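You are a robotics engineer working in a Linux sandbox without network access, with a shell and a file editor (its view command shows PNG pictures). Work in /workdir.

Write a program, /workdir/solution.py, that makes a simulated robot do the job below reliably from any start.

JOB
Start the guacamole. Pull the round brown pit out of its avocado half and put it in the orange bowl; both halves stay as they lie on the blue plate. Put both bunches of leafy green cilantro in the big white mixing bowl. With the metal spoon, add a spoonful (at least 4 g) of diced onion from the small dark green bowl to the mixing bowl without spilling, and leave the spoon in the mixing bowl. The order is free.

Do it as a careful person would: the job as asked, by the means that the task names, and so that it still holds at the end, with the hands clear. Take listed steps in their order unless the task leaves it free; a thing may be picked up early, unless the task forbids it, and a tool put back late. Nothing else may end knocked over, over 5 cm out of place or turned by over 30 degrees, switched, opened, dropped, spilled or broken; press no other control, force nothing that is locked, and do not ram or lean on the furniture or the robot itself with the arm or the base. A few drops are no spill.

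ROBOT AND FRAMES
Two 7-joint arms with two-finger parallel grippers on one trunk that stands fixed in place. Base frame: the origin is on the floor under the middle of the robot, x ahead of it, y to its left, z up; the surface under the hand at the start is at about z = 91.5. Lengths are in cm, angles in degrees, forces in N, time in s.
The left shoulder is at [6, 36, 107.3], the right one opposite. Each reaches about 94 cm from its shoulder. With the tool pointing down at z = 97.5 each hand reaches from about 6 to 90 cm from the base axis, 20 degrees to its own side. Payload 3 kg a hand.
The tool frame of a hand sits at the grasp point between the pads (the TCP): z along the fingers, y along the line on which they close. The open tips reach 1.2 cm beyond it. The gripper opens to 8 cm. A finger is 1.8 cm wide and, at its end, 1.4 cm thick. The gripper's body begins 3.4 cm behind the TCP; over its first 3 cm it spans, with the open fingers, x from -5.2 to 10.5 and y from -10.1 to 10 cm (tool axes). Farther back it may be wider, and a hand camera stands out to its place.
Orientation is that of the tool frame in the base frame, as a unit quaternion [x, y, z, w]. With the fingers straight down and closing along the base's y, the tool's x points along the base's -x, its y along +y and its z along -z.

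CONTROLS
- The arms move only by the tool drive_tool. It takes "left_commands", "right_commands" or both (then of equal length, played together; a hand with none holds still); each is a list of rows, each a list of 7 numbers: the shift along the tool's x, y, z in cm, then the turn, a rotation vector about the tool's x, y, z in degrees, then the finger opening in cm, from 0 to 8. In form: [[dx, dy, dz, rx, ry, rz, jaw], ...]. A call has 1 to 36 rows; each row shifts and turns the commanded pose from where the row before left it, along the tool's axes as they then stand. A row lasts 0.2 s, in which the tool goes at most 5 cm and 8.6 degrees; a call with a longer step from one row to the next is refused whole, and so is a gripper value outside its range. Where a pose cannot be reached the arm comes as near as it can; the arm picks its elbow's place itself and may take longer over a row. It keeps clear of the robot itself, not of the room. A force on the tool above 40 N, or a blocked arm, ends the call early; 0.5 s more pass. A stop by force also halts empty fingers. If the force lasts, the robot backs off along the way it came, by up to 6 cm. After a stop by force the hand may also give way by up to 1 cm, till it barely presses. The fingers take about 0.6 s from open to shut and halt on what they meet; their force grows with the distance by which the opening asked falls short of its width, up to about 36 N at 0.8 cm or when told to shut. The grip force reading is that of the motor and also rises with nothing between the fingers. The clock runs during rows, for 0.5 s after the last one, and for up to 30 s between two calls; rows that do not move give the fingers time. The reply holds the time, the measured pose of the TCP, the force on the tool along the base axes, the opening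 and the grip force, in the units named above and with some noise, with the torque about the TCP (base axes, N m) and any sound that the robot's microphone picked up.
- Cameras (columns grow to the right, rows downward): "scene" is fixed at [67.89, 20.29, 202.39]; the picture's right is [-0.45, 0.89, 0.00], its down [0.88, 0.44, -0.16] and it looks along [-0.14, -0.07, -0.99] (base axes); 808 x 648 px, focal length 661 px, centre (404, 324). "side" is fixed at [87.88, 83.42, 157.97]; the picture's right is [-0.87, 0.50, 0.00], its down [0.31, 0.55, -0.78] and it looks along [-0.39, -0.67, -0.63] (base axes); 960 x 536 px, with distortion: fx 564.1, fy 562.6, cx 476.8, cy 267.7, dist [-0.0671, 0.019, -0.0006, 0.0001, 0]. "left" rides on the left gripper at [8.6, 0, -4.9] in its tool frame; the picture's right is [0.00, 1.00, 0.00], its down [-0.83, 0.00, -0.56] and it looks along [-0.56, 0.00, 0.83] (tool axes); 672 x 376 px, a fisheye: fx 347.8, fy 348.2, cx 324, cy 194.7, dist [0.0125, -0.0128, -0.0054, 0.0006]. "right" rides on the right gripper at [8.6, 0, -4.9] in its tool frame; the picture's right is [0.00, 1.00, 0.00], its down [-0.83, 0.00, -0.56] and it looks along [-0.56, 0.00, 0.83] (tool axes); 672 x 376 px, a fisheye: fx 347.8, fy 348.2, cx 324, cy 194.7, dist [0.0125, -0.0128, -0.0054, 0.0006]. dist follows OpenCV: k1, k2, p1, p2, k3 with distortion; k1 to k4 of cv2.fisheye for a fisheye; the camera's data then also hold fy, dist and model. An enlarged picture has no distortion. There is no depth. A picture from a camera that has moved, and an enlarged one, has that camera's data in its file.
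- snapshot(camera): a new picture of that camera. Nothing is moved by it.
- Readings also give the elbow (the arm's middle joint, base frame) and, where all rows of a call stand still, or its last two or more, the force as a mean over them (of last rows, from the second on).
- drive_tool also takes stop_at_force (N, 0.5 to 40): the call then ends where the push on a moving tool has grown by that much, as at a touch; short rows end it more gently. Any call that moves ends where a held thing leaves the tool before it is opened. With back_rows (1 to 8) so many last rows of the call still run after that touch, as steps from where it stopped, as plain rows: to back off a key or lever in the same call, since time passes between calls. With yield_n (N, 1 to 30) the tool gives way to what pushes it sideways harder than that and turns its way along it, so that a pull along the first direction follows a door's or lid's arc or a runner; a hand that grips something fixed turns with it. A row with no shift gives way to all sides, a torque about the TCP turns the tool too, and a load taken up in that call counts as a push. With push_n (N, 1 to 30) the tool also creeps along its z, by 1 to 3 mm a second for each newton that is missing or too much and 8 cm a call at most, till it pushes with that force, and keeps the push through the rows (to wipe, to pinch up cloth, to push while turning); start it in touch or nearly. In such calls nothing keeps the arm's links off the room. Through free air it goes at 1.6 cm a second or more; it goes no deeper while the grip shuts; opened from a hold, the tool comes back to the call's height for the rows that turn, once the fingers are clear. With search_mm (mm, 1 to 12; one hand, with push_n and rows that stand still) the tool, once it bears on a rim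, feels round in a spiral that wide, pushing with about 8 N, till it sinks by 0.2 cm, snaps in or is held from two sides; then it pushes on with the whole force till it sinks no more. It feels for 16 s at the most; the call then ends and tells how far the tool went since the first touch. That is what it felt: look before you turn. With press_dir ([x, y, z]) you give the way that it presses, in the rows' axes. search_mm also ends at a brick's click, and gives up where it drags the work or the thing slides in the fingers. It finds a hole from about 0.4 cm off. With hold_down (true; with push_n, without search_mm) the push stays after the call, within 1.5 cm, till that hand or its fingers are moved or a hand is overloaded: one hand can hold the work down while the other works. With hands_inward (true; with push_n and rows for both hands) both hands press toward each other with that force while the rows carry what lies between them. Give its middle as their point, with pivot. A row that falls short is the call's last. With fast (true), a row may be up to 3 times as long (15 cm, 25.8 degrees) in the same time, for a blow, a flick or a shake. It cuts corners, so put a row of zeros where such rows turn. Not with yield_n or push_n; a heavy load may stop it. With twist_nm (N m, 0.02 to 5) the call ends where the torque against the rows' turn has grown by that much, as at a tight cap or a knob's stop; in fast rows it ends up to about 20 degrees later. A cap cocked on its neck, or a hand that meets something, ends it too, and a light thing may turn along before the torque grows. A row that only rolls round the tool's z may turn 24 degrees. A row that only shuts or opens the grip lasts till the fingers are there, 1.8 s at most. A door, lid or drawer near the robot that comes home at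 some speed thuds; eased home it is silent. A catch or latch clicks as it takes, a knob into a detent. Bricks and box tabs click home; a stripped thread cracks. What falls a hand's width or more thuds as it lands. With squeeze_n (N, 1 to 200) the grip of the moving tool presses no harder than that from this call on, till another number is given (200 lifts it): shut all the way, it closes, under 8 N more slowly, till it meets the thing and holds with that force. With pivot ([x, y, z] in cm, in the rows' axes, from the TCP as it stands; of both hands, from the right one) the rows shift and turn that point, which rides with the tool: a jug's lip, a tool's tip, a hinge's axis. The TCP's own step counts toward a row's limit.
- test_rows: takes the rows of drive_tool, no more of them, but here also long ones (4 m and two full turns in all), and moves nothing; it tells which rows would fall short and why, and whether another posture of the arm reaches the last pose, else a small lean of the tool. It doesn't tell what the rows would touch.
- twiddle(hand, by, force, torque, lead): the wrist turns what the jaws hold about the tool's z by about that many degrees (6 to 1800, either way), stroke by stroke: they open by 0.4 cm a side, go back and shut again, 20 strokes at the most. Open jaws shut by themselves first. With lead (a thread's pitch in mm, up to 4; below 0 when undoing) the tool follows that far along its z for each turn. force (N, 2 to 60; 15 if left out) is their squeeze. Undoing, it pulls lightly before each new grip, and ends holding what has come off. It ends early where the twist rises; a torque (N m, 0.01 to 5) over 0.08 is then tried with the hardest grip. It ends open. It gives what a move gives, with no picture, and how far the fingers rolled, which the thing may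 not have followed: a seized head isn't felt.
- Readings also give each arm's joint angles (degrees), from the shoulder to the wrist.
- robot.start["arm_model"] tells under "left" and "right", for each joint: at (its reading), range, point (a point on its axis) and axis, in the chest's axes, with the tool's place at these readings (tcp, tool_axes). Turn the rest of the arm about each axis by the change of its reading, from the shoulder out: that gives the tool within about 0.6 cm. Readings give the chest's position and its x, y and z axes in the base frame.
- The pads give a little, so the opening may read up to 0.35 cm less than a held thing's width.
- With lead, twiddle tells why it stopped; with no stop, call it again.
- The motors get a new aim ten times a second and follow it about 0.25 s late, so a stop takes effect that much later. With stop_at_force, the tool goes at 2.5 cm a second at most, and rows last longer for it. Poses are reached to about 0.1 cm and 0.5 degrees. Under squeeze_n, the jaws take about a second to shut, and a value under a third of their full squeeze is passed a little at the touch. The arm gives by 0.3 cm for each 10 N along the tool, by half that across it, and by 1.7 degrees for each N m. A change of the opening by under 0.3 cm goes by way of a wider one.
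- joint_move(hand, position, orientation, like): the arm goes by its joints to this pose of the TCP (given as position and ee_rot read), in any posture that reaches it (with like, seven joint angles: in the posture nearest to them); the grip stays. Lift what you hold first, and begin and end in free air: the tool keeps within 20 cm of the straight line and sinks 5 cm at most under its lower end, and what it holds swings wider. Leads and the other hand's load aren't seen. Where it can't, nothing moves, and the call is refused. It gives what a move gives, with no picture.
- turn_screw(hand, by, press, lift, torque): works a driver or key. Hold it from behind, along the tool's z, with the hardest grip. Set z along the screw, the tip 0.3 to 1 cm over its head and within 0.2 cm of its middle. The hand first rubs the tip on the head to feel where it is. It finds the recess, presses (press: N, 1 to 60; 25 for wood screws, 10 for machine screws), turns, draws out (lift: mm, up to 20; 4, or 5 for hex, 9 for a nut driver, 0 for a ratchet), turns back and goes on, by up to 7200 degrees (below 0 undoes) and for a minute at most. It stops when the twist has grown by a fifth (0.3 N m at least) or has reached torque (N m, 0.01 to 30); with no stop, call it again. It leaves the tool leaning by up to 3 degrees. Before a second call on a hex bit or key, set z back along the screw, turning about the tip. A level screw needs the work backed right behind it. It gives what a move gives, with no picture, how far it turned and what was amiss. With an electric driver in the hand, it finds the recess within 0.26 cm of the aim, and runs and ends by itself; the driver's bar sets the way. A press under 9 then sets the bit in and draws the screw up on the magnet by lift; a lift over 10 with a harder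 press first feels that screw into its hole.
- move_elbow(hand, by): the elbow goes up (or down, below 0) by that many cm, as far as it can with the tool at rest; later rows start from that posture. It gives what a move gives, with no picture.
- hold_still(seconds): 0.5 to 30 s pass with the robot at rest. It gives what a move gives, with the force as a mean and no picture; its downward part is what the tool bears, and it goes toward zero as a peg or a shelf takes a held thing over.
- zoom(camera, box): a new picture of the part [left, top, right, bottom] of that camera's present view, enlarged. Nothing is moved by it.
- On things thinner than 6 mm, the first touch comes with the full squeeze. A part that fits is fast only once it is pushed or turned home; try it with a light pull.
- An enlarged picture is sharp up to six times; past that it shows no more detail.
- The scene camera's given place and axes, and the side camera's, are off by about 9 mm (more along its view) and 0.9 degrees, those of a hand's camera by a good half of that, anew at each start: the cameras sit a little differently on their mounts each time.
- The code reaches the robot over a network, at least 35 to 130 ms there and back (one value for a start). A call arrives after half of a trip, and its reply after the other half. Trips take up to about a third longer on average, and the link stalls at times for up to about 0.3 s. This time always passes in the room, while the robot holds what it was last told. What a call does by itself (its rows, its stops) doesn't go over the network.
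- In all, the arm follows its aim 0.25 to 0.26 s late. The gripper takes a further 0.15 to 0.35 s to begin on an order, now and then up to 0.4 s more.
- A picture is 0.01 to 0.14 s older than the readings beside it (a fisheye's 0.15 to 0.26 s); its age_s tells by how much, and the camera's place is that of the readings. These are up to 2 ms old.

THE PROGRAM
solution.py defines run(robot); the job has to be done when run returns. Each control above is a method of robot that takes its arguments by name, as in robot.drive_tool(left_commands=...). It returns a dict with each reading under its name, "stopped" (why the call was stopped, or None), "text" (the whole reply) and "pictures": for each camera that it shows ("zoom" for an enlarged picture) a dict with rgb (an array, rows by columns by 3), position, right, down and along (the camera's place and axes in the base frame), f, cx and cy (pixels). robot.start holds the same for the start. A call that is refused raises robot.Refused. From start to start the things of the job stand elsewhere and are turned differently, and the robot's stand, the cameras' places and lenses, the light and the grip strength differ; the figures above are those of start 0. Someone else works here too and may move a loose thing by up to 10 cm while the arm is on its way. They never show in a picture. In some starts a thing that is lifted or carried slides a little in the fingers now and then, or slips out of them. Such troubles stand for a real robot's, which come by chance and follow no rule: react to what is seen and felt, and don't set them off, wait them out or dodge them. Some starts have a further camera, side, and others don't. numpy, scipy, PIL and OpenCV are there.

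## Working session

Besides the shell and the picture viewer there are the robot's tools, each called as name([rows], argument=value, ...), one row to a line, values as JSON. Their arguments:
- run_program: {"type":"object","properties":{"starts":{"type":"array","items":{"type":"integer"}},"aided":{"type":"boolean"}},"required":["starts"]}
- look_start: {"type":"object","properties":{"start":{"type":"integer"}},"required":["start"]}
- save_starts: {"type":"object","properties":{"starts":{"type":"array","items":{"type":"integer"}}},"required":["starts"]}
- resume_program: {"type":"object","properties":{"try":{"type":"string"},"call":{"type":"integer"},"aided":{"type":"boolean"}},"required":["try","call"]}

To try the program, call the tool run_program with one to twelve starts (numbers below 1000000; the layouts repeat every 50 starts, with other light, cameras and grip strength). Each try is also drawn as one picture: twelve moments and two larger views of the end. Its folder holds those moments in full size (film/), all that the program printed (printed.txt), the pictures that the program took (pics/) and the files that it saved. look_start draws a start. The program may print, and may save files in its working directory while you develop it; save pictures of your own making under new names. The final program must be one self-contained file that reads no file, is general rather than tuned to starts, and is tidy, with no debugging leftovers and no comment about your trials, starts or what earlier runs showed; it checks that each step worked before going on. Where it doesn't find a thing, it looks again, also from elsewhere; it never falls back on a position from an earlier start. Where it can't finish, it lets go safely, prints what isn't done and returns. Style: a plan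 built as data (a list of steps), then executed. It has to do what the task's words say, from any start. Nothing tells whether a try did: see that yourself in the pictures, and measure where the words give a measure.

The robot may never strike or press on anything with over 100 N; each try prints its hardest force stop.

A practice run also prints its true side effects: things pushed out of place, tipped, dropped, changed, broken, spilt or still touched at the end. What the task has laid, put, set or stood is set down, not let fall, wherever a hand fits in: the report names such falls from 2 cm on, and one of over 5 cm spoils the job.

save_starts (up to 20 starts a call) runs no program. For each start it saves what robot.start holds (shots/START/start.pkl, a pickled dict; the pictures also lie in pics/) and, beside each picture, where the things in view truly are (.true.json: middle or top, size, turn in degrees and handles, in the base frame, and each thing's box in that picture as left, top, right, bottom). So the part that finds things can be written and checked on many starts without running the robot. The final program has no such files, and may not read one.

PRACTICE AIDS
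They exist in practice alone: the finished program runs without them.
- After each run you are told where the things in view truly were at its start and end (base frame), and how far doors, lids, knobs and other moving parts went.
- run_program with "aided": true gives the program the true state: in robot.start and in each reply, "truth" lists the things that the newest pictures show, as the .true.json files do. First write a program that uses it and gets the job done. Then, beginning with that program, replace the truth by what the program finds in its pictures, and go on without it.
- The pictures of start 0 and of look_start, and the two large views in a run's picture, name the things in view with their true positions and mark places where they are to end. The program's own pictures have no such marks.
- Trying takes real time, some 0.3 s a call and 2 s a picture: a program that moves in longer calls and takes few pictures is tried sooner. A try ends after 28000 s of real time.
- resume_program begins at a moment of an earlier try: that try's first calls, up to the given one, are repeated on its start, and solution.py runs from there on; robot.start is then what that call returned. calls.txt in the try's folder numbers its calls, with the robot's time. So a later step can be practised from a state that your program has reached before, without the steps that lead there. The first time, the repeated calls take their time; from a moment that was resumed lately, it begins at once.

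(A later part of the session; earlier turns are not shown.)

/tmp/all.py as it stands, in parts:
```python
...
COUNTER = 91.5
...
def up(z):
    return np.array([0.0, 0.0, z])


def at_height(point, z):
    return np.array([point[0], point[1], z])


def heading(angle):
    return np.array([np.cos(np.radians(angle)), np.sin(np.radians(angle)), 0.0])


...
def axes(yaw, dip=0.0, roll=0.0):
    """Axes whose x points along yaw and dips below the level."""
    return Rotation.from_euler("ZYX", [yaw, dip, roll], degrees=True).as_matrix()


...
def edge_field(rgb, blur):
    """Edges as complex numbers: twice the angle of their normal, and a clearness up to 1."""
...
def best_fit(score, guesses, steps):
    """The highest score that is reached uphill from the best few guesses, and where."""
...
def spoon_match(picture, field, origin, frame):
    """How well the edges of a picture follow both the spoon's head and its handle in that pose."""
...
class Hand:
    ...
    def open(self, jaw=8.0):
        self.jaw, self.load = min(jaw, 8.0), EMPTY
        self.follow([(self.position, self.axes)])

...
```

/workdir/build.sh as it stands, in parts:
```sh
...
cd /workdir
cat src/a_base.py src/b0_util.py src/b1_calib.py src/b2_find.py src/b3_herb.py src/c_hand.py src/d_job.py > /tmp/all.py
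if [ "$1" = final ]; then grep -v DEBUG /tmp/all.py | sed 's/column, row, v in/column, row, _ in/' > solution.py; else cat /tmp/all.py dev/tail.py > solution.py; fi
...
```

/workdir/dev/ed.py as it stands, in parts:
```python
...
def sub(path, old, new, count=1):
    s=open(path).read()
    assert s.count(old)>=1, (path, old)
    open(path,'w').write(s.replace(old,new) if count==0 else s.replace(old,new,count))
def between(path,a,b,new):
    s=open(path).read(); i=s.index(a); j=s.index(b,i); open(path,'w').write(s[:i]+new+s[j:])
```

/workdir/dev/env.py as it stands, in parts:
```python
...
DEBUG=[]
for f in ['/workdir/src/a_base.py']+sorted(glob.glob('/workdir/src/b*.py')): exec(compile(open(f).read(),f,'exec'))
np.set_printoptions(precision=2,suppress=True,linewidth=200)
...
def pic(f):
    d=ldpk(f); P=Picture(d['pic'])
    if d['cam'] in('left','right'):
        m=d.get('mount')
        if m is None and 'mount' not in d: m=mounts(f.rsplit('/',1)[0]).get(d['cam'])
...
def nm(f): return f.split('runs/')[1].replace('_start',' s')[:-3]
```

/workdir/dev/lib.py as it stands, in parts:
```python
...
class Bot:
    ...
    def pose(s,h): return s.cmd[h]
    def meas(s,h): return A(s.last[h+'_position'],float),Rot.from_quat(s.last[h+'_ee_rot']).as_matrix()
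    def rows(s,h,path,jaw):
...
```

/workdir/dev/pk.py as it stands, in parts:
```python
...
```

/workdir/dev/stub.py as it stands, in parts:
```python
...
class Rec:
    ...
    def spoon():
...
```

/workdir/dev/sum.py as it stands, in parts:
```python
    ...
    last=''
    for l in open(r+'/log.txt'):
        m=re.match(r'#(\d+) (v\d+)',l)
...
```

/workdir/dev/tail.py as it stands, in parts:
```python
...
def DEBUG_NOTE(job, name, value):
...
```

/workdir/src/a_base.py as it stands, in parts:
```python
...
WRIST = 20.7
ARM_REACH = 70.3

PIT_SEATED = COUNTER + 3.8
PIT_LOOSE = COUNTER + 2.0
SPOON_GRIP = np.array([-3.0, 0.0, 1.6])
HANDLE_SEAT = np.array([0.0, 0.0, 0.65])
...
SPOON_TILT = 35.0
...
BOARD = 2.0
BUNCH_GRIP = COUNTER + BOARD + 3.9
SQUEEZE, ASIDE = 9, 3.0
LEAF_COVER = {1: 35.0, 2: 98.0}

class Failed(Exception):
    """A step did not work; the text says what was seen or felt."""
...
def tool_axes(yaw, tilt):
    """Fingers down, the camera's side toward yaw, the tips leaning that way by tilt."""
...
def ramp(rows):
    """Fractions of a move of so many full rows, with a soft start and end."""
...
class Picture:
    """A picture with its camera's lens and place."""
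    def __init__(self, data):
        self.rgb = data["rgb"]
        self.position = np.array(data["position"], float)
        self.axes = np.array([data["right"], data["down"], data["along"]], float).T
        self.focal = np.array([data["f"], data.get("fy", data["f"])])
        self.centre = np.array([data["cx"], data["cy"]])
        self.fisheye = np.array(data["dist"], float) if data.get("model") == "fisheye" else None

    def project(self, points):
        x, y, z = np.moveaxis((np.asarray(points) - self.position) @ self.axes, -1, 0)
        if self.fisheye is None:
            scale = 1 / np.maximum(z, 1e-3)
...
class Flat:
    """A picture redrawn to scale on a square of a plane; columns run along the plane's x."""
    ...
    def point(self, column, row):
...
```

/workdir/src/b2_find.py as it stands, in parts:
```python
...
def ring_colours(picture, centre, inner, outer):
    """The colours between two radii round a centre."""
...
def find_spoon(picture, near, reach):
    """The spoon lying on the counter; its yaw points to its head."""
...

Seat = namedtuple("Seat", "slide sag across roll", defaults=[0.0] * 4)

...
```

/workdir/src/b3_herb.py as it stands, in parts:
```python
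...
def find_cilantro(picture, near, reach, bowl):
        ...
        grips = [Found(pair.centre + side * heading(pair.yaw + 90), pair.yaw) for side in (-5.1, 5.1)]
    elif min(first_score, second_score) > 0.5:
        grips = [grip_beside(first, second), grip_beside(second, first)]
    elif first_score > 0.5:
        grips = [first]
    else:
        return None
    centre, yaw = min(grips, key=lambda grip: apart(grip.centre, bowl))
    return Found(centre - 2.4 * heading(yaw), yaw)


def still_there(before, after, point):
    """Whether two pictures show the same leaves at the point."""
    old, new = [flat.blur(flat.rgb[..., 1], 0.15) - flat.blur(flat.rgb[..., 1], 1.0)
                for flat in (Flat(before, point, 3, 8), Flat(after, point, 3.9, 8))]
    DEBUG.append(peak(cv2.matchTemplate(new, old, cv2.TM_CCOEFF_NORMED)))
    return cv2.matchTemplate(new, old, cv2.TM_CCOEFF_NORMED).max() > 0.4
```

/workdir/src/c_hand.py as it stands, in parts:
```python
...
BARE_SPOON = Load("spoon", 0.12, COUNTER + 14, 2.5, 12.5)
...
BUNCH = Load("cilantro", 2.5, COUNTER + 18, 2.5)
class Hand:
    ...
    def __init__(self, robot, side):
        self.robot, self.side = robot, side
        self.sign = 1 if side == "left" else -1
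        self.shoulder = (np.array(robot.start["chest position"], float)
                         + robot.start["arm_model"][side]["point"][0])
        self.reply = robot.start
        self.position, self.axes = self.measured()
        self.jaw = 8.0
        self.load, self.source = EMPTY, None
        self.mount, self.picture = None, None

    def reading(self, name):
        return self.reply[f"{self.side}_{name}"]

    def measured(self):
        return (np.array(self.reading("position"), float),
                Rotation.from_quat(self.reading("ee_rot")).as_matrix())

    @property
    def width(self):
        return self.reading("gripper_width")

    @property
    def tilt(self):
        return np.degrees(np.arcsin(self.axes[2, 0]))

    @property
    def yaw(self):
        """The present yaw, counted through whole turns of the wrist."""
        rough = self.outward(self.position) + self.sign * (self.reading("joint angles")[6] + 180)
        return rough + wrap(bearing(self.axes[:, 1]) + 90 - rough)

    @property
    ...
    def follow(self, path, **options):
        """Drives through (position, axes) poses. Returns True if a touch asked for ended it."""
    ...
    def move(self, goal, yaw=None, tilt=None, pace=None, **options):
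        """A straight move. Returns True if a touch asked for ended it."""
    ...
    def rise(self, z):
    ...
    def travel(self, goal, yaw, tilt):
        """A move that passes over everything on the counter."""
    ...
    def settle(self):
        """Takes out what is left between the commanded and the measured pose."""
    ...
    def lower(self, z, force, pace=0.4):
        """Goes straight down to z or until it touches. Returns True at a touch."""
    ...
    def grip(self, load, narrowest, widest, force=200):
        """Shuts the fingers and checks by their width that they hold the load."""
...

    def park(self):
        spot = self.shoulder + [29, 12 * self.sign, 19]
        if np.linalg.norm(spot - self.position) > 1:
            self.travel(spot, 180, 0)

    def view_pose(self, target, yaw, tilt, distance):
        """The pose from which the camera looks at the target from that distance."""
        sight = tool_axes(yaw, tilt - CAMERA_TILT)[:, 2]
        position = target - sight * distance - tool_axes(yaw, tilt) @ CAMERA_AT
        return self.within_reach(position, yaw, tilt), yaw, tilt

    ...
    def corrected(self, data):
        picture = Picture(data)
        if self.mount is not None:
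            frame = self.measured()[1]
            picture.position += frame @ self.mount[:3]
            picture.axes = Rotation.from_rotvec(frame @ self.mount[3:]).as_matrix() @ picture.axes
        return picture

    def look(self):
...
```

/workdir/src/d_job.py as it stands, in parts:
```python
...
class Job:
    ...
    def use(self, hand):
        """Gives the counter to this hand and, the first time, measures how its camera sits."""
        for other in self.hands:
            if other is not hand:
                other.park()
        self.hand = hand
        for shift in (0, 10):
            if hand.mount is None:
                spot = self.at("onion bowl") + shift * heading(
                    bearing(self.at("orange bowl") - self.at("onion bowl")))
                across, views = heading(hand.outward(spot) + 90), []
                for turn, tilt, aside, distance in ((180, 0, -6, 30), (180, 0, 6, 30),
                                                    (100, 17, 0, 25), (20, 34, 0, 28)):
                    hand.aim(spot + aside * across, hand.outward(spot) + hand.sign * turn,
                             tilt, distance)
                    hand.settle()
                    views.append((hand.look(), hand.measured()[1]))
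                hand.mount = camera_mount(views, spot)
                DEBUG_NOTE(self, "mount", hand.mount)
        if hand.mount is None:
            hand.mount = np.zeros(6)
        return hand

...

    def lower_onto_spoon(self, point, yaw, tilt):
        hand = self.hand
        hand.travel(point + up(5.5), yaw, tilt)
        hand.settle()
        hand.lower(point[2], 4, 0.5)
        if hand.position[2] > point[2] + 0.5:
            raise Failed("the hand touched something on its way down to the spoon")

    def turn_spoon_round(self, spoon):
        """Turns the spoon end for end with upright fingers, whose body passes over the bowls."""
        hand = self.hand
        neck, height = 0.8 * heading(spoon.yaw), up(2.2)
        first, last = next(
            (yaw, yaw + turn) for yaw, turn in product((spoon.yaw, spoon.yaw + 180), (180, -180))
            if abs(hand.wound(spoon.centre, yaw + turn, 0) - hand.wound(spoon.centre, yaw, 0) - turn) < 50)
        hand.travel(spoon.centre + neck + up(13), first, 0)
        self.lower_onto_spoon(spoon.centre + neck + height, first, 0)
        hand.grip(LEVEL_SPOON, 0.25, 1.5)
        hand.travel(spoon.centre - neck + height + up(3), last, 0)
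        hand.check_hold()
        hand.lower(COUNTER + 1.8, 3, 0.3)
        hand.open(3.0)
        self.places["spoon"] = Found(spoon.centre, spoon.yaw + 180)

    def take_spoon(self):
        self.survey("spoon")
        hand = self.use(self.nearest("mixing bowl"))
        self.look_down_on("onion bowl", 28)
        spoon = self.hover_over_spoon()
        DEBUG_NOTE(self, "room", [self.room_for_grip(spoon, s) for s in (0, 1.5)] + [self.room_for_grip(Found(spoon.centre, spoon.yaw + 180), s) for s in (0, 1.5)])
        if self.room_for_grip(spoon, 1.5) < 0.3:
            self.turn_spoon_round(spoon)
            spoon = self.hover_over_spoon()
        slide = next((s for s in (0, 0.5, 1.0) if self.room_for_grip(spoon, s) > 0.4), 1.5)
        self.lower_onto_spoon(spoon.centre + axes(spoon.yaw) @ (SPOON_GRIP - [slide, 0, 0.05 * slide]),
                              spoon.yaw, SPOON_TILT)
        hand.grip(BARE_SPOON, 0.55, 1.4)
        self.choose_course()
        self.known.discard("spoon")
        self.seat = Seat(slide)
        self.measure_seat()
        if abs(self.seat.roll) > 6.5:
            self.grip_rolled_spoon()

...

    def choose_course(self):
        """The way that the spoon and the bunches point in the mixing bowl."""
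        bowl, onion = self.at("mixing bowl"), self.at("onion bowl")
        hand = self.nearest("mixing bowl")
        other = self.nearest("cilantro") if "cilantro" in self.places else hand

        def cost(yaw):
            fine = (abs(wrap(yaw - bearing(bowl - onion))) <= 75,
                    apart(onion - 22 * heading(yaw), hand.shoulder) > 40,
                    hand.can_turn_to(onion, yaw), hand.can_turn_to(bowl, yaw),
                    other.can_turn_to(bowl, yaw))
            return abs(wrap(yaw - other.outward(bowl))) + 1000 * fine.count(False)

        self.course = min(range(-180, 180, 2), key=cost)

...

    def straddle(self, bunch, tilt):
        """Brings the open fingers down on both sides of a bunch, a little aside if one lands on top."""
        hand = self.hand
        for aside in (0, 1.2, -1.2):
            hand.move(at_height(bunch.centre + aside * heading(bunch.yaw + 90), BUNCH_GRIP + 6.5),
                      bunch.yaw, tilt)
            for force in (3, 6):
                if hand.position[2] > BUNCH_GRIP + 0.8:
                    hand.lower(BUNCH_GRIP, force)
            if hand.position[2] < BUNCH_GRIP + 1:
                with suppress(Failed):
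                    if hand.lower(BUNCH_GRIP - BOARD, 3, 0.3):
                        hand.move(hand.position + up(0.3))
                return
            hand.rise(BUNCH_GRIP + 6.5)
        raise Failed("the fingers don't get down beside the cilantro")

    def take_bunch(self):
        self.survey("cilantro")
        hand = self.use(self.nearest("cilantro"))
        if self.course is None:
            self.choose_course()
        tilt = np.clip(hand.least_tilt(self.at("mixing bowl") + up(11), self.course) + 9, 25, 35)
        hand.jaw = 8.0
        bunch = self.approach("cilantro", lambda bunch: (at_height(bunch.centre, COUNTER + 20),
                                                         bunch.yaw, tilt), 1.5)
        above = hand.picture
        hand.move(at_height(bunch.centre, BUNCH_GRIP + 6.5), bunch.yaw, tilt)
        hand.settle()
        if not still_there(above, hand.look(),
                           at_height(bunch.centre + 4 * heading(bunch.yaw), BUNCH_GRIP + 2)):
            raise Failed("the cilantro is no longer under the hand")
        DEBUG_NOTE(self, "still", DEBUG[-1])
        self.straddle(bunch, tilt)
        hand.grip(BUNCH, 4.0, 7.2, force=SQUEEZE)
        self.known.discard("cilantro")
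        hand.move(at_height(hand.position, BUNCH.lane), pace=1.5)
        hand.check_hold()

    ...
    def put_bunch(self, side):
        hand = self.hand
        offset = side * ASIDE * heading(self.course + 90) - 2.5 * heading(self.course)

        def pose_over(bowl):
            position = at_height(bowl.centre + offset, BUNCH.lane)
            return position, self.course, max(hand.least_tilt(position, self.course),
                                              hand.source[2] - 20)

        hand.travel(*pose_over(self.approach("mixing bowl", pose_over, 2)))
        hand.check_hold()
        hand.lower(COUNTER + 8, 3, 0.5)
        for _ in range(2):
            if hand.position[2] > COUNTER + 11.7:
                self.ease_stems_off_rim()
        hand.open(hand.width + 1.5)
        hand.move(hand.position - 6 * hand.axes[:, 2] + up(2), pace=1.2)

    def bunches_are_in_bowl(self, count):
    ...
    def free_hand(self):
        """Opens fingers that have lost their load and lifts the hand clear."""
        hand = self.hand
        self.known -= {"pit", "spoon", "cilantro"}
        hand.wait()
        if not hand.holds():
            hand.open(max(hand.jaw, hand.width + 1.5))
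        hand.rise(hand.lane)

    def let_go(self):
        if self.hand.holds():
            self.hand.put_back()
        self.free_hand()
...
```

View /tmp/m.png

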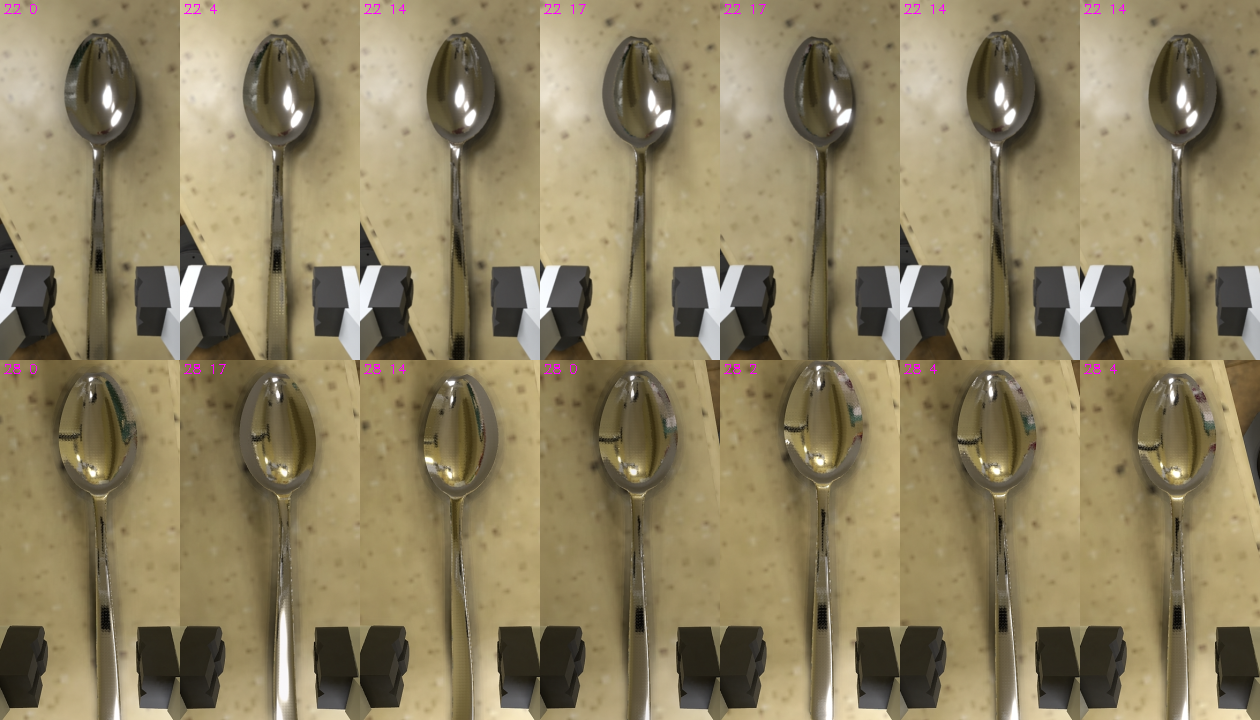

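```bash
cd /workdir; cat > /tmp/roll3.py <<'E'
exec(open('/workdir/dev/env.py').read())
import re
def lying(P,c,yaw,blur,mode):
    field=edge_field(P.rgb,blur)
    def m(p):
        t=np.tan(np.radians(p[3]))
        fr=axes(p[2])@np.array([[1,0,0],[0,p[5] if mode else 1,-t],[0,t,1]]); o=at_height(p,COUNTER+1.2+p[4])-fr@up(1.2)
        return spoon_match(P,field,o,fr)-0.02*abs(p[4])
    G=[(*(c+a*heading(yaw+90)+b*heading(yaw))[:2],yaw+t,r,z,1) for a in np.arange(-.3,.31,.1) for b in(-.2,0,.2) for t in(-1,0,1) for r in (-14,0,16) for z in(-.5,0,.5)]
    x,s=best_fit(m,G,[0.1,0.1,1,4,0.3,0.04]); return x,s
for r in sorted(glob.glob('/workdir/runs/037*')):
    row=''
    for l in open(r+'/log.txt'):
        if not l.startswith('DATA'): continue
        _,n,tag,tilt,rest=l.split(' ',4); n=int(n); c=np.array(eval(rest[:rest.index(']')+1])); yaw=float(rest.split()[-1])
        for k in((n-1,n) if tag=='mid' else (n,)):
            f=glob.glob(f'{r}/v{k:02d}_*.pk')[0]; P,d=pic(f)
            x,s=lying(P,c,yaw,1.0 if P.fisheye is not None else 1.4,1); row+=f' {tag}{"Z" if P.fisheye is None else ""} {x[3]:5.1f} z{x[4]:+.1f} w{x[5]:.2f} ({s:.2f})'
        if tag=='low': print(r[-2:],f'{tilt:>3}',row); row=''
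E
python3 /tmp/roll3.py
```

```text
22   0  hoverZ  -3.1 z+0.1 w1.04 (0.73) mid   1.0 z+0.2 w0.99 (0.72) midZ  -0.6 z+0.6 w0.97 (0.75) low  -1.5 z+0.3 w0.99 (0.65)
22   4  hoverZ   1.9 z+0.3 w1.01 (0.75) mid   3.6 z+0.3 w1.00 (0.73) midZ   2.5 z+0.5 w0.99 (0.73) low   2.7 z+0.7 w0.95 (0.64)
22  14  hoverZ -13.2 z+0.4 w0.97 (0.77) mid -15.2 z+0.4 w0.96 (0.73) midZ -14.4 z+0.5 w0.94 (0.75) low -17.1 z+0.5 w0.93 (0.63)
22  17  hoverZ  14.9 z+0.3 w0.97 (0.75) mid  14.4 z+0.3 w0.99 (0.69) midZ  14.9 z+0.5 w0.94 (0.71) low  15.4 z+0.3 w0.95 (0.67)
22  17  hoverZ  14.9 z+0.3 w0.98 (0.74) mid  13.5 z+0.3 w0.98 (0.70) midZ  14.5 z+0.6 w0.94 (0.70) low  14.9 z+0.3 w0.96 (0.67)
22  14  hoverZ -14.1 z+0.4 w0.97 (0.76) mid -15.3 z+0.1 w0.98 (0.71) midZ -15.3 z+0.6 w0.93 (0.73) low -15.7 z+0.4 w0.95 (0.64)
22  14  hoverZ -14.3 z+0.4 w0.96 (0.77) mid -15.1 z+0.3 w0.96 (0.75) midZ -14.8 z+0.5 w0.95 (0.76) low -15.6 z+0.4 w0.95 (0.62)
28   0  hoverZ   2.8 z+0.4 w1.02 (0.58) mid   1.2 z+0.8 w0.96 (0.57) midZ   1.0 z+0.6 w0.99 (0.61) low  -7.9 z+0.6 w1.00 (0.59)
28  17  hoverZ  10.4 z+0.6 w0.96 (0.68) mid  12.0 z+0.7 w0.94 (0.61) midZ  17.1 z+0.7 w0.94 (0.66) low  15.7 z+0.1 w0.98 (0.62)
28  14  hoverZ  -9.5 z+0.6 w0.95 (0.65) mid -13.7 z+0.1 w0.99 (0.54) midZ  -7.7 z+0.1 w0.98 (0.59) low -16.9 z-0.0 w1.00 (0.59)
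28   0  hoverZ  -6.6 z+0.2 w1.03 (0.64) mid  -1.2 z+0.9 w0.96 (0.63) midZ   0.3 z+0.8 w0.97 (0.61) low  -1.5 z+0.5 w0.99 (0.62)
28   2  hoverZ   4.3 z+0.5 w1.00 (0.63) mid   3.2 z+0.8 w0.97 (0.61) midZ   0.3 z+0.9 w0.97 (0.63) low   3.4 z+0.6 w0.96 (0.59)
28   4  hoverZ  -0.5 z+0.5 w1.02 (0.60) mid   3.0 z+0.4 w1.00 (0.59) midZ   3.9 z+0.7 w0.98 (0.58) low   4.0 z+0.6 w0.96 (0.62)
28   4  hoverZ  -0.8 z+0.5 w1.03 (0.61) mid   1.8 z+0.2 w1.04 (0.58) midZ   3.5 z+0.6 w0.99 (0.56) low   3.3 z+0.7 w0.97 (0.59)
31   0  hoverZ  -0.5 z+0.2 w1.04 (0.60) mid  -1.4 z+0.1 w1.03 (0.59) midZ   2.1 z+0.6 w0.98 (0.63) low  -1.3 z+0.3 w1.00 (0.59)
31  17  hoverZ  11.0 z+0.4 w0.96 (0.66) mid  13.2 z+0.6 w0.94 (0.63) midZ  14.0 z+0.4 w0.96 (0.67) low  13.3 z+0.3 w0.96 (0.62)
31   0  hoverZ  -2.4 z+0.3 w1.02 (0.62) mid  -0.4 z+0.3 w1.02 (0.62) midZ  -0.4 z+0.3 w1.01 (0.63) low  -3.8 z+0.7 w0.97 (0.60)
31  17  hoverZ  12.4 z+0.3 w0.99 (0.71) mid  14.2 z+0.1 w0.97 (0.61) midZ  13.4 z+0.6 w0.94 (0.69) low  14.6 z+0.2 w0.98 (0.64)
31  14  hoverZ -10.9 z+0.7 w0.95 (0.67) mid -13.9 z+0.0 w1.00 (0.61) midZ -10.0 z+0.6 w0.94 (0.67) low -11.8 z+0.3 w0.96 (0.59)
31   0  hoverZ   7.2 z+0.2 w1.03 (0.61) mid  -1.7 z+0.2 w1.01 (0.59) midZ  -2.6 z+0.6 w0.98 (0.64) low  -1.9 z+0.4 w0.99 (0.62)
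31  14  hoverZ -10.0 z+0.5 w0.96 (0.70) mid -14.2 z+0.6 w0.95 (0.59) midZ  -9.7 z+0.4 w0.96 (0.68) low -16.4 z+0.6 w0.94 (0.62)
```

```bash
cd /workdir; cat dev/ed.py; cat > /tmp/e5.py <<'E'
exec(open('dev/ed.py').read())
U='src/b1_calib.py'; HB='src/b3_herb.py'; FI='src/b2_find.py'; BA='src/a_base.py'; HA='src/c_hand.py'; JO='src/d_job.py'
sub(BA,"SQUEEZE, ASIDE = 9, 3.0\n","BUNCH_SQUEEZE = 9\n")
sub(BA,"BUNCH_GRIP = COUNTER + BOARD + 3.9","BUNCH_GRIP = COUNTER + BOARD + 4.0")
sub(BA,"AHEAD = ","COUNTER_COLOUR = np.array([1.08, 1.0, 0.76])\nAHEAD = ")
sub(BA,"ARM_REACH = 70.3\n","ARM_REACH = 70.3\nPARKED_JOINTS = [-20, -42, 0, 129, 0, 94, -20]\n")
open(U,'a').write('''
def colour_balance(views, spot):
    """The gains that give the counter round the spot its usual colour in those views."""
    flats = [Flat(picture, at_height(spot, COUNTER), 24, 2) for picture, _ in views]
    rgb = np.concatenate([flat.rgb[flat.valid] for flat in flats])
    by_brightness = rgb[np.argsort(rgb[:, 1])]
    colour = np.median(by_brightness[len(rgb) // 2:9 * len(rgb) // 10], axis=0) + 1
    return COUNTER_COLOUR * colour[1] / colour


''')
sub(U,"else None\n\n\n\ndef colour","else None\n\n\ndef colour") if "else None\n\n\n\ndef colour" in open(U).read() else None
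sub(HB,"centre - 2.4 * heading(yaw)","centre - 1.8 * heading(yaw)")
sub(HB,"def still_there(",'''def lies_on_counter(picture, point):
    """Whether the pale counter shows round the point, rather than the wooden board."""
    around = ring_colours(picture, at_height(point, COUNTER + 1), 6, 9)
    pale = (around.saturation < 0.42) & (around.value > 0.3)
    wood = (around.saturation > 0.45) & (around.redness > 0.2)
    DEBUG.append((pale.mean(), wood.mean()))
    return pale.mean() > 0.3 and wood.mean() < 0.15


def rides_along(before, after):
    """Whether the leaves before a hand's camera have stayed in their place in the picture."""
    height, width = before.rgb.shape[:2]
    old, new = [cv2.GaussianBlur(grey, (0, 0), 2) - cv2.GaussianBlur(grey, (0, 0), 12)
                for grey in (np.float32(before.rgb[..., 1]), np.float32(after.rgb[..., 1]))]
    old, new = [image[height // 5 - edge:4 * height // 5 + edge, 2 * width // 5 - edge:3 * width // 5 + edge]
                for image, edge in ((old, 0), (new, 8))]
    DEBUG.append(cv2.matchTemplate(new, old, cv2.TM_CCOEFF_NORMED).max())
    return cv2.matchTemplate(new, old, cv2.TM_CCOEFF_NORMED).max() > 0.6


def still_there(''')
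sub(FI,'Seat = namedtuple(','''def spoon_roll(picture, spoon):
    """How far the lying spoon is rolled about its length; None if it isn't there."""
    field = edge_field(picture.rgb, 1.0)

    def match(pose):
        along, across, lift, turn, roll = pose
        frame = axes(spoon.yaw + turn, 0, roll)
        middle = spoon.centre + axes(spoon.yaw) @ [along, across, lift + 1.2]
        return spoon_match(picture, field, middle - frame @ up(1.2), frame) - 0.02 * abs(lift)

    poses = product((-0.3, 0, 0.3), np.arange(-0.4, 0.41, 0.1), (0, 0.4, 0.8), range(-2, 3), (-15, 0, 15))
    pose, score = best_fit(match, poses, [0.1, 0.1, 0.3, 1, 4])
    DEBUG.append((pose, score))
    return pose[4] if score > 0.38 else None


Seat = namedtuple(''')
sub(HA,"self.mount, self.picture = None, None","self.mount, self.balance, self.picture = None, np.ones(3), None")
sub(HA,"        picture = Picture(data)\n","        picture = Picture({**data, \"rgb\": np.uint8(np.minimum(data[\"rgb\"] * self.balance, 255))})\n")
sub(HA,"""            self.travel(spot, 180, 0)
""","""            self.travel(spot, 180, 0)
        if self.twist > 8:
            with suppress(self.robot.Refused):
                self.reply = self.robot.joint_move(
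                    hand=self.side, position=self.position.tolist(), like=PARKED_JOINTS,
                    orientation=Rotation.from_matrix(self.axes).as_quat().tolist())
""")
sub(HA,"    def park(self):\n",'    def park(self):\n        """Takes the hand out of the way and gives the arm its plain posture back."""\n')
sub(HA,"    @property\n    def lane(self):",'''    @property
    def twist(self):
        """How far the upper arm is turned about its own length."""
        return abs(self.reading("joint angles")[2])

    @property
    def lane(self):''')
sub(JO,'                DEBUG_NOTE(self, "mount", hand.mount)\n','                hand.balance = hand.balance * colour_balance(views, spot)\n                DEBUG_NOTE(self, "mount", (hand.mount, hand.balance))\n')
between(JO,"    def lower_onto_spoon(","    def turn_spoon_round(",'''    def poise_over_spoon(self, point, yaw, tilt):
        self.hand.travel(point + up(5.5), yaw, tilt)
        self.hand.settle()

    def lower_onto_spoon(self, point):
        self.hand.lower(point[2], 4, 0.5)
        if self.hand.position[2] > point[2] + 0.5:
            raise Failed("the hand touched something on its way down to the spoon")

''')
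sub(JO,"        self.lower_onto_spoon(spoon.centre + neck + height, first, 0)\n","        self.poise_over_spoon(spoon.centre + neck + height, first, 0)\n        self.lower_onto_spoon(spoon.centre + height)\n")
sub(JO,"hand.lower(COUNTER + 1.8, 3, 0.3)","hand.lower(COUNTER + height[2] + 0.1, 3, 0.3)")
between(JO,"        self.lower_onto_spoon(spoon.centre + axes(spoon.yaw) @ (SPOON_GRIP","    def choose_course(",'''        point = spoon.centre + axes(spoon.yaw) @ (SPOON_GRIP - [slide, 0, 0.05 * slide])
        self.poise_over_spoon(point, spoon.yaw, SPOON_TILT)
        roll = spoon_roll(hand.look(), spoon)
        DEBUG_NOTE(self, "roll", roll)
        if roll is None:
            raise Failed("the spoon is no longer under the hand")
        self.lower_onto_spoon(point)
        if abs(roll) > 7:
            self.roll_fingers(np.clip(roll, -12, 12))
        hand.grip(BARE_SPOON, 0.55, 1.4)
        self.choose_course()
        self.known.discard("spoon")
        self.seat = Seat(slide)
        hand.follow([(hand.position + up(3 * f), hand.axes) for f in ramp(3)])

    def roll_fingers(self, roll):
        """Rolls the fingers round a handle that lies aslant; shut askew, they would flip it on edge."""
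        hand = self.hand
        handle = hand.position - HANDLE_SEAT + up(0.03 * abs(roll))
        hand.open(2.0)
        frames = [axes(hand.yaw, 0, roll * f) for f in ramp(3)]
        hand.follow([(handle + frame @ HANDLE_SEAT, frame @ tool_axes(0, SPOON_TILT)) for frame in frames])

''')
between(JO,"    def straddle(","    def take_bunch(",'''    def straddle(self, bunch, tilt, z):
        """Brings the open fingers down on both sides of a bunch, a little aside if one lands on top."""
        hand = self.hand
        for aside in (0, 1.2, -1.2):
            hand.move(at_height(bunch.centre + aside * heading(bunch.yaw + 90), BUNCH_GRIP + 6.5),
                      bunch.yaw, tilt)
            for force in (3, 6):
                if hand.position[2] > z + 0.3:
                    hand.lower(z, force)
            if hand.position[2] < BUNCH_GRIP + 0.9:
                return
            hand.rise(BUNCH_GRIP + 6.5)
        raise Failed("the fingers don't get down beside the cilantro")

''')
sub(JO,"        self.straddle(bunch, tilt)\n        hand.grip(BUNCH, 4.0, 7.2, force=SQUEEZE)","        self.straddle(bunch, tilt, BUNCH_GRIP - BOARD * lies_on_counter(above, bunch.centre))\n        DEBUG_NOTE(self, 'on counter', None)\n        hand.grip(BUNCH, 4.0, 7.2, force=BUNCH_SQUEEZE)")
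sub(JO,"side * ASIDE *","side * 3.0 *")
sub(JO,"""        hand.open(hand.width + 1.5)
        hand.move(hand.position - 6 * hand.axes[:, 2] + up(2), pace=1.2)
""","""        self.release_bunch()

    def release_bunch(self):
        \"\"\"Opens the fingers and draws them off, a little aside if the bunch comes along.\"\"\"
        hand = self.hand
        hand.open()
        spot, back = hand.position, up(0.7) - 1.7 * hand.axes[:, 2]
        for aside in (1.5, -1.5, 0):
            hand.move(spot + 0.5 * back, pace=0.6)
            before = hand.look()
            hand.move(spot + 1.5 * back, pace=0.6)
            if not rides_along(before, hand.look()):
                break
            hand.move(spot, pace=0.5, stop_at_force=3)
            hand.move(spot + aside * hand.axes[:, 1], pace=0.3, stop_at_force=3)
        DEBUG_NOTE(self, "rides", None)
        hand.move(spot + 3.3 * back, pace=1.2)
""")
sub(JO,"        hand.rise(hand.lane)\n\n    def let_go","        hand.rise(hand.lane)\n        if hand.twist > 70:\n            hand.park()\n\n    def let_go")
E
python3 /tmp/e5.py && ./build.sh && cat > /tmp/t6.py <<'E'
exec(open('/workdir/dev/env.py').read())
import re
for r in sorted(glob.glob('/workdir/runs/037*')):
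    row=''
    for l in open(r+'/log.txt'):
        if not l.startswith('DATA'): continue
        _,n,tag,tilt,rest=l.split(' ',4); n=int(n)
        if tag=='hover':
            c=np.array(eval(rest[:rest.index(']')+1])); sp=find_spoon(pic(glob.glob(f'{r}/v{n-1:02d}_*.pk')[0])[0],c,13)
        if tag=='mid':
            t=time.time(); x=spoon_roll(pic(glob.glob(f'{r}/v{n-1:02d}_*.pk')[0])[0],sp); row+=f' {tilt}:{x:.0f}({DEBUG[-1][1]:.2f})'
    print(row,round(time.time()-t,1))
V=[]
for f in sorted(glob.glob('/workdir/runs/0[23][24]*/v*_take_bunch.pk')):
    P,d=pic(f); p=np.array(d['read'][d['cam']+'_position'])
    if p[2]>110: on=lies_on_counter(P,p); V.append((*DEBUG[-1],on))
V=np.array(V); print(len(V),V.max(0),V.min(0))
E
python3 /tmp/t6.py
```

```text
H='/workdir/src/c_hand.py'; J='/workdir/src/d_job.py'; F='/workdir/src/b2_find.py'; B='/workdir/src/b3_herb.py'; A='/workdir/src/a_base.py'
def sub(path, old, new, count=1):
    s=open(path).read()
    assert s.count(old)>=1, (path, old)
    open(path,'w').write(s.replace(old,new) if count==0 else s.replace(old,new,count))
def between(path,a,b,new):
    s=open(path).read(); i=s.index(a); j=s.index(b,i); open(path,'w').write(s[:i]+new+s[j:])
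1431 solution.py
 0:1(0.72) 4:4(0.73) 14:-16(0.73) 17:14(0.69) 17:13(0.70) 14:-16(0.71) 14:-16(0.75) 0.5
 0:-1(0.54) 17:15(0.60) 14:-14(0.55) 0:-1(0.62) 2:3(0.59) 4:1(0.58) 4:3(0.56) 0.5
 0:-2(0.58) 17:16(0.63) 0:-0(0.61) 17:14(0.61) 14:-13(0.60) 0:-2(0.59) 14:-15(0.59) 0.5
172 [0.57 0.72 1.  ] [0. 0. 0.]
```

```bash
cd /workdir; cat > /tmp/t6.py <<'E'
exec(open('/workdir/dev/env.py').read())
V=[]
for f in sorted(glob.glob('/workdir/runs/0[23][24]*/v*_take_bunch.pk')):
    P,d=pic(f); p=np.array(d['read'][d['cam']+'_position'])
    if p[2]>110:
        on=lies_on_counter(P,p); V.append(DEBUG[-1])
        if on or DEBUG[-1][0]>0.2 or DEBUG[-1][1]<0.2: print(nm(f)[:12],p,np.round(DEBUG[-1],2),on)
print(np.percentile(V,[5,50,95],axis=0))
E
python3 /tmp/t6.py | tail -22
```

```text
022 s13/v101 [ 23.6  -68.89 111.55] [0.01 0.17] False
022 s13/v104 [ 25.14 -66.49 111.36] [0.   0.15] False
022 s13/v108 [ 23.12 -69.34 111.41] [0.   0.17] False
022 s13/v115 [ 23.21 -68.76 111.53] [0.   0.17] False
022 s13/v118 [ 24.58 -66.48 111.53] [0.01 0.15] False
022 s13/v122 [ 23.26 -69.61 111.51] [0.   0.16] False
022 s13/v124 [ 24.77 -66.58 111.53] [0.01 0.13] False
022 s13/v126 [ 24.97 -66.63 111.53] [0.   0.13] False
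022 s13/v74_ [ 23.43 -67.73 111.39] [0.01 0.13] False
022 s13/v76_ [ 24.94 -66.55 111.36] [0.   0.14] False
022 s13/v78_ [ 25.2  -66.53 111.46] [0.   0.15] False
022 s13/v81_ [ 23.61 -67.42 111.4 ] [0.01 0.12] False
022 s13/v83_ [ 25.03 -66.56 111.23] [0.   0.13] False
022 s13/v85_ [ 25.07 -66.34 111.29] [0.   0.15] False
022 s13/v88_ [ 23.65 -67.67 111.41] [0.01 0.11] False
022 s13/v90_ [ 24.9  -66.3  111.37] [0.01 0.16] False
022 s13/v94_ [ 23.57 -68.47 111.49] [0.01 0.16] False
022 s13/v97_ [ 24.65 -66.36 111.39] [0.01 0.15] False
022 s4/v69_t [ 69.6  -34.14 111.46] [0.01 0.12] False
[[0.   0.11]
 [0.01 0.47]
 [0.15 0.6 ]]
```

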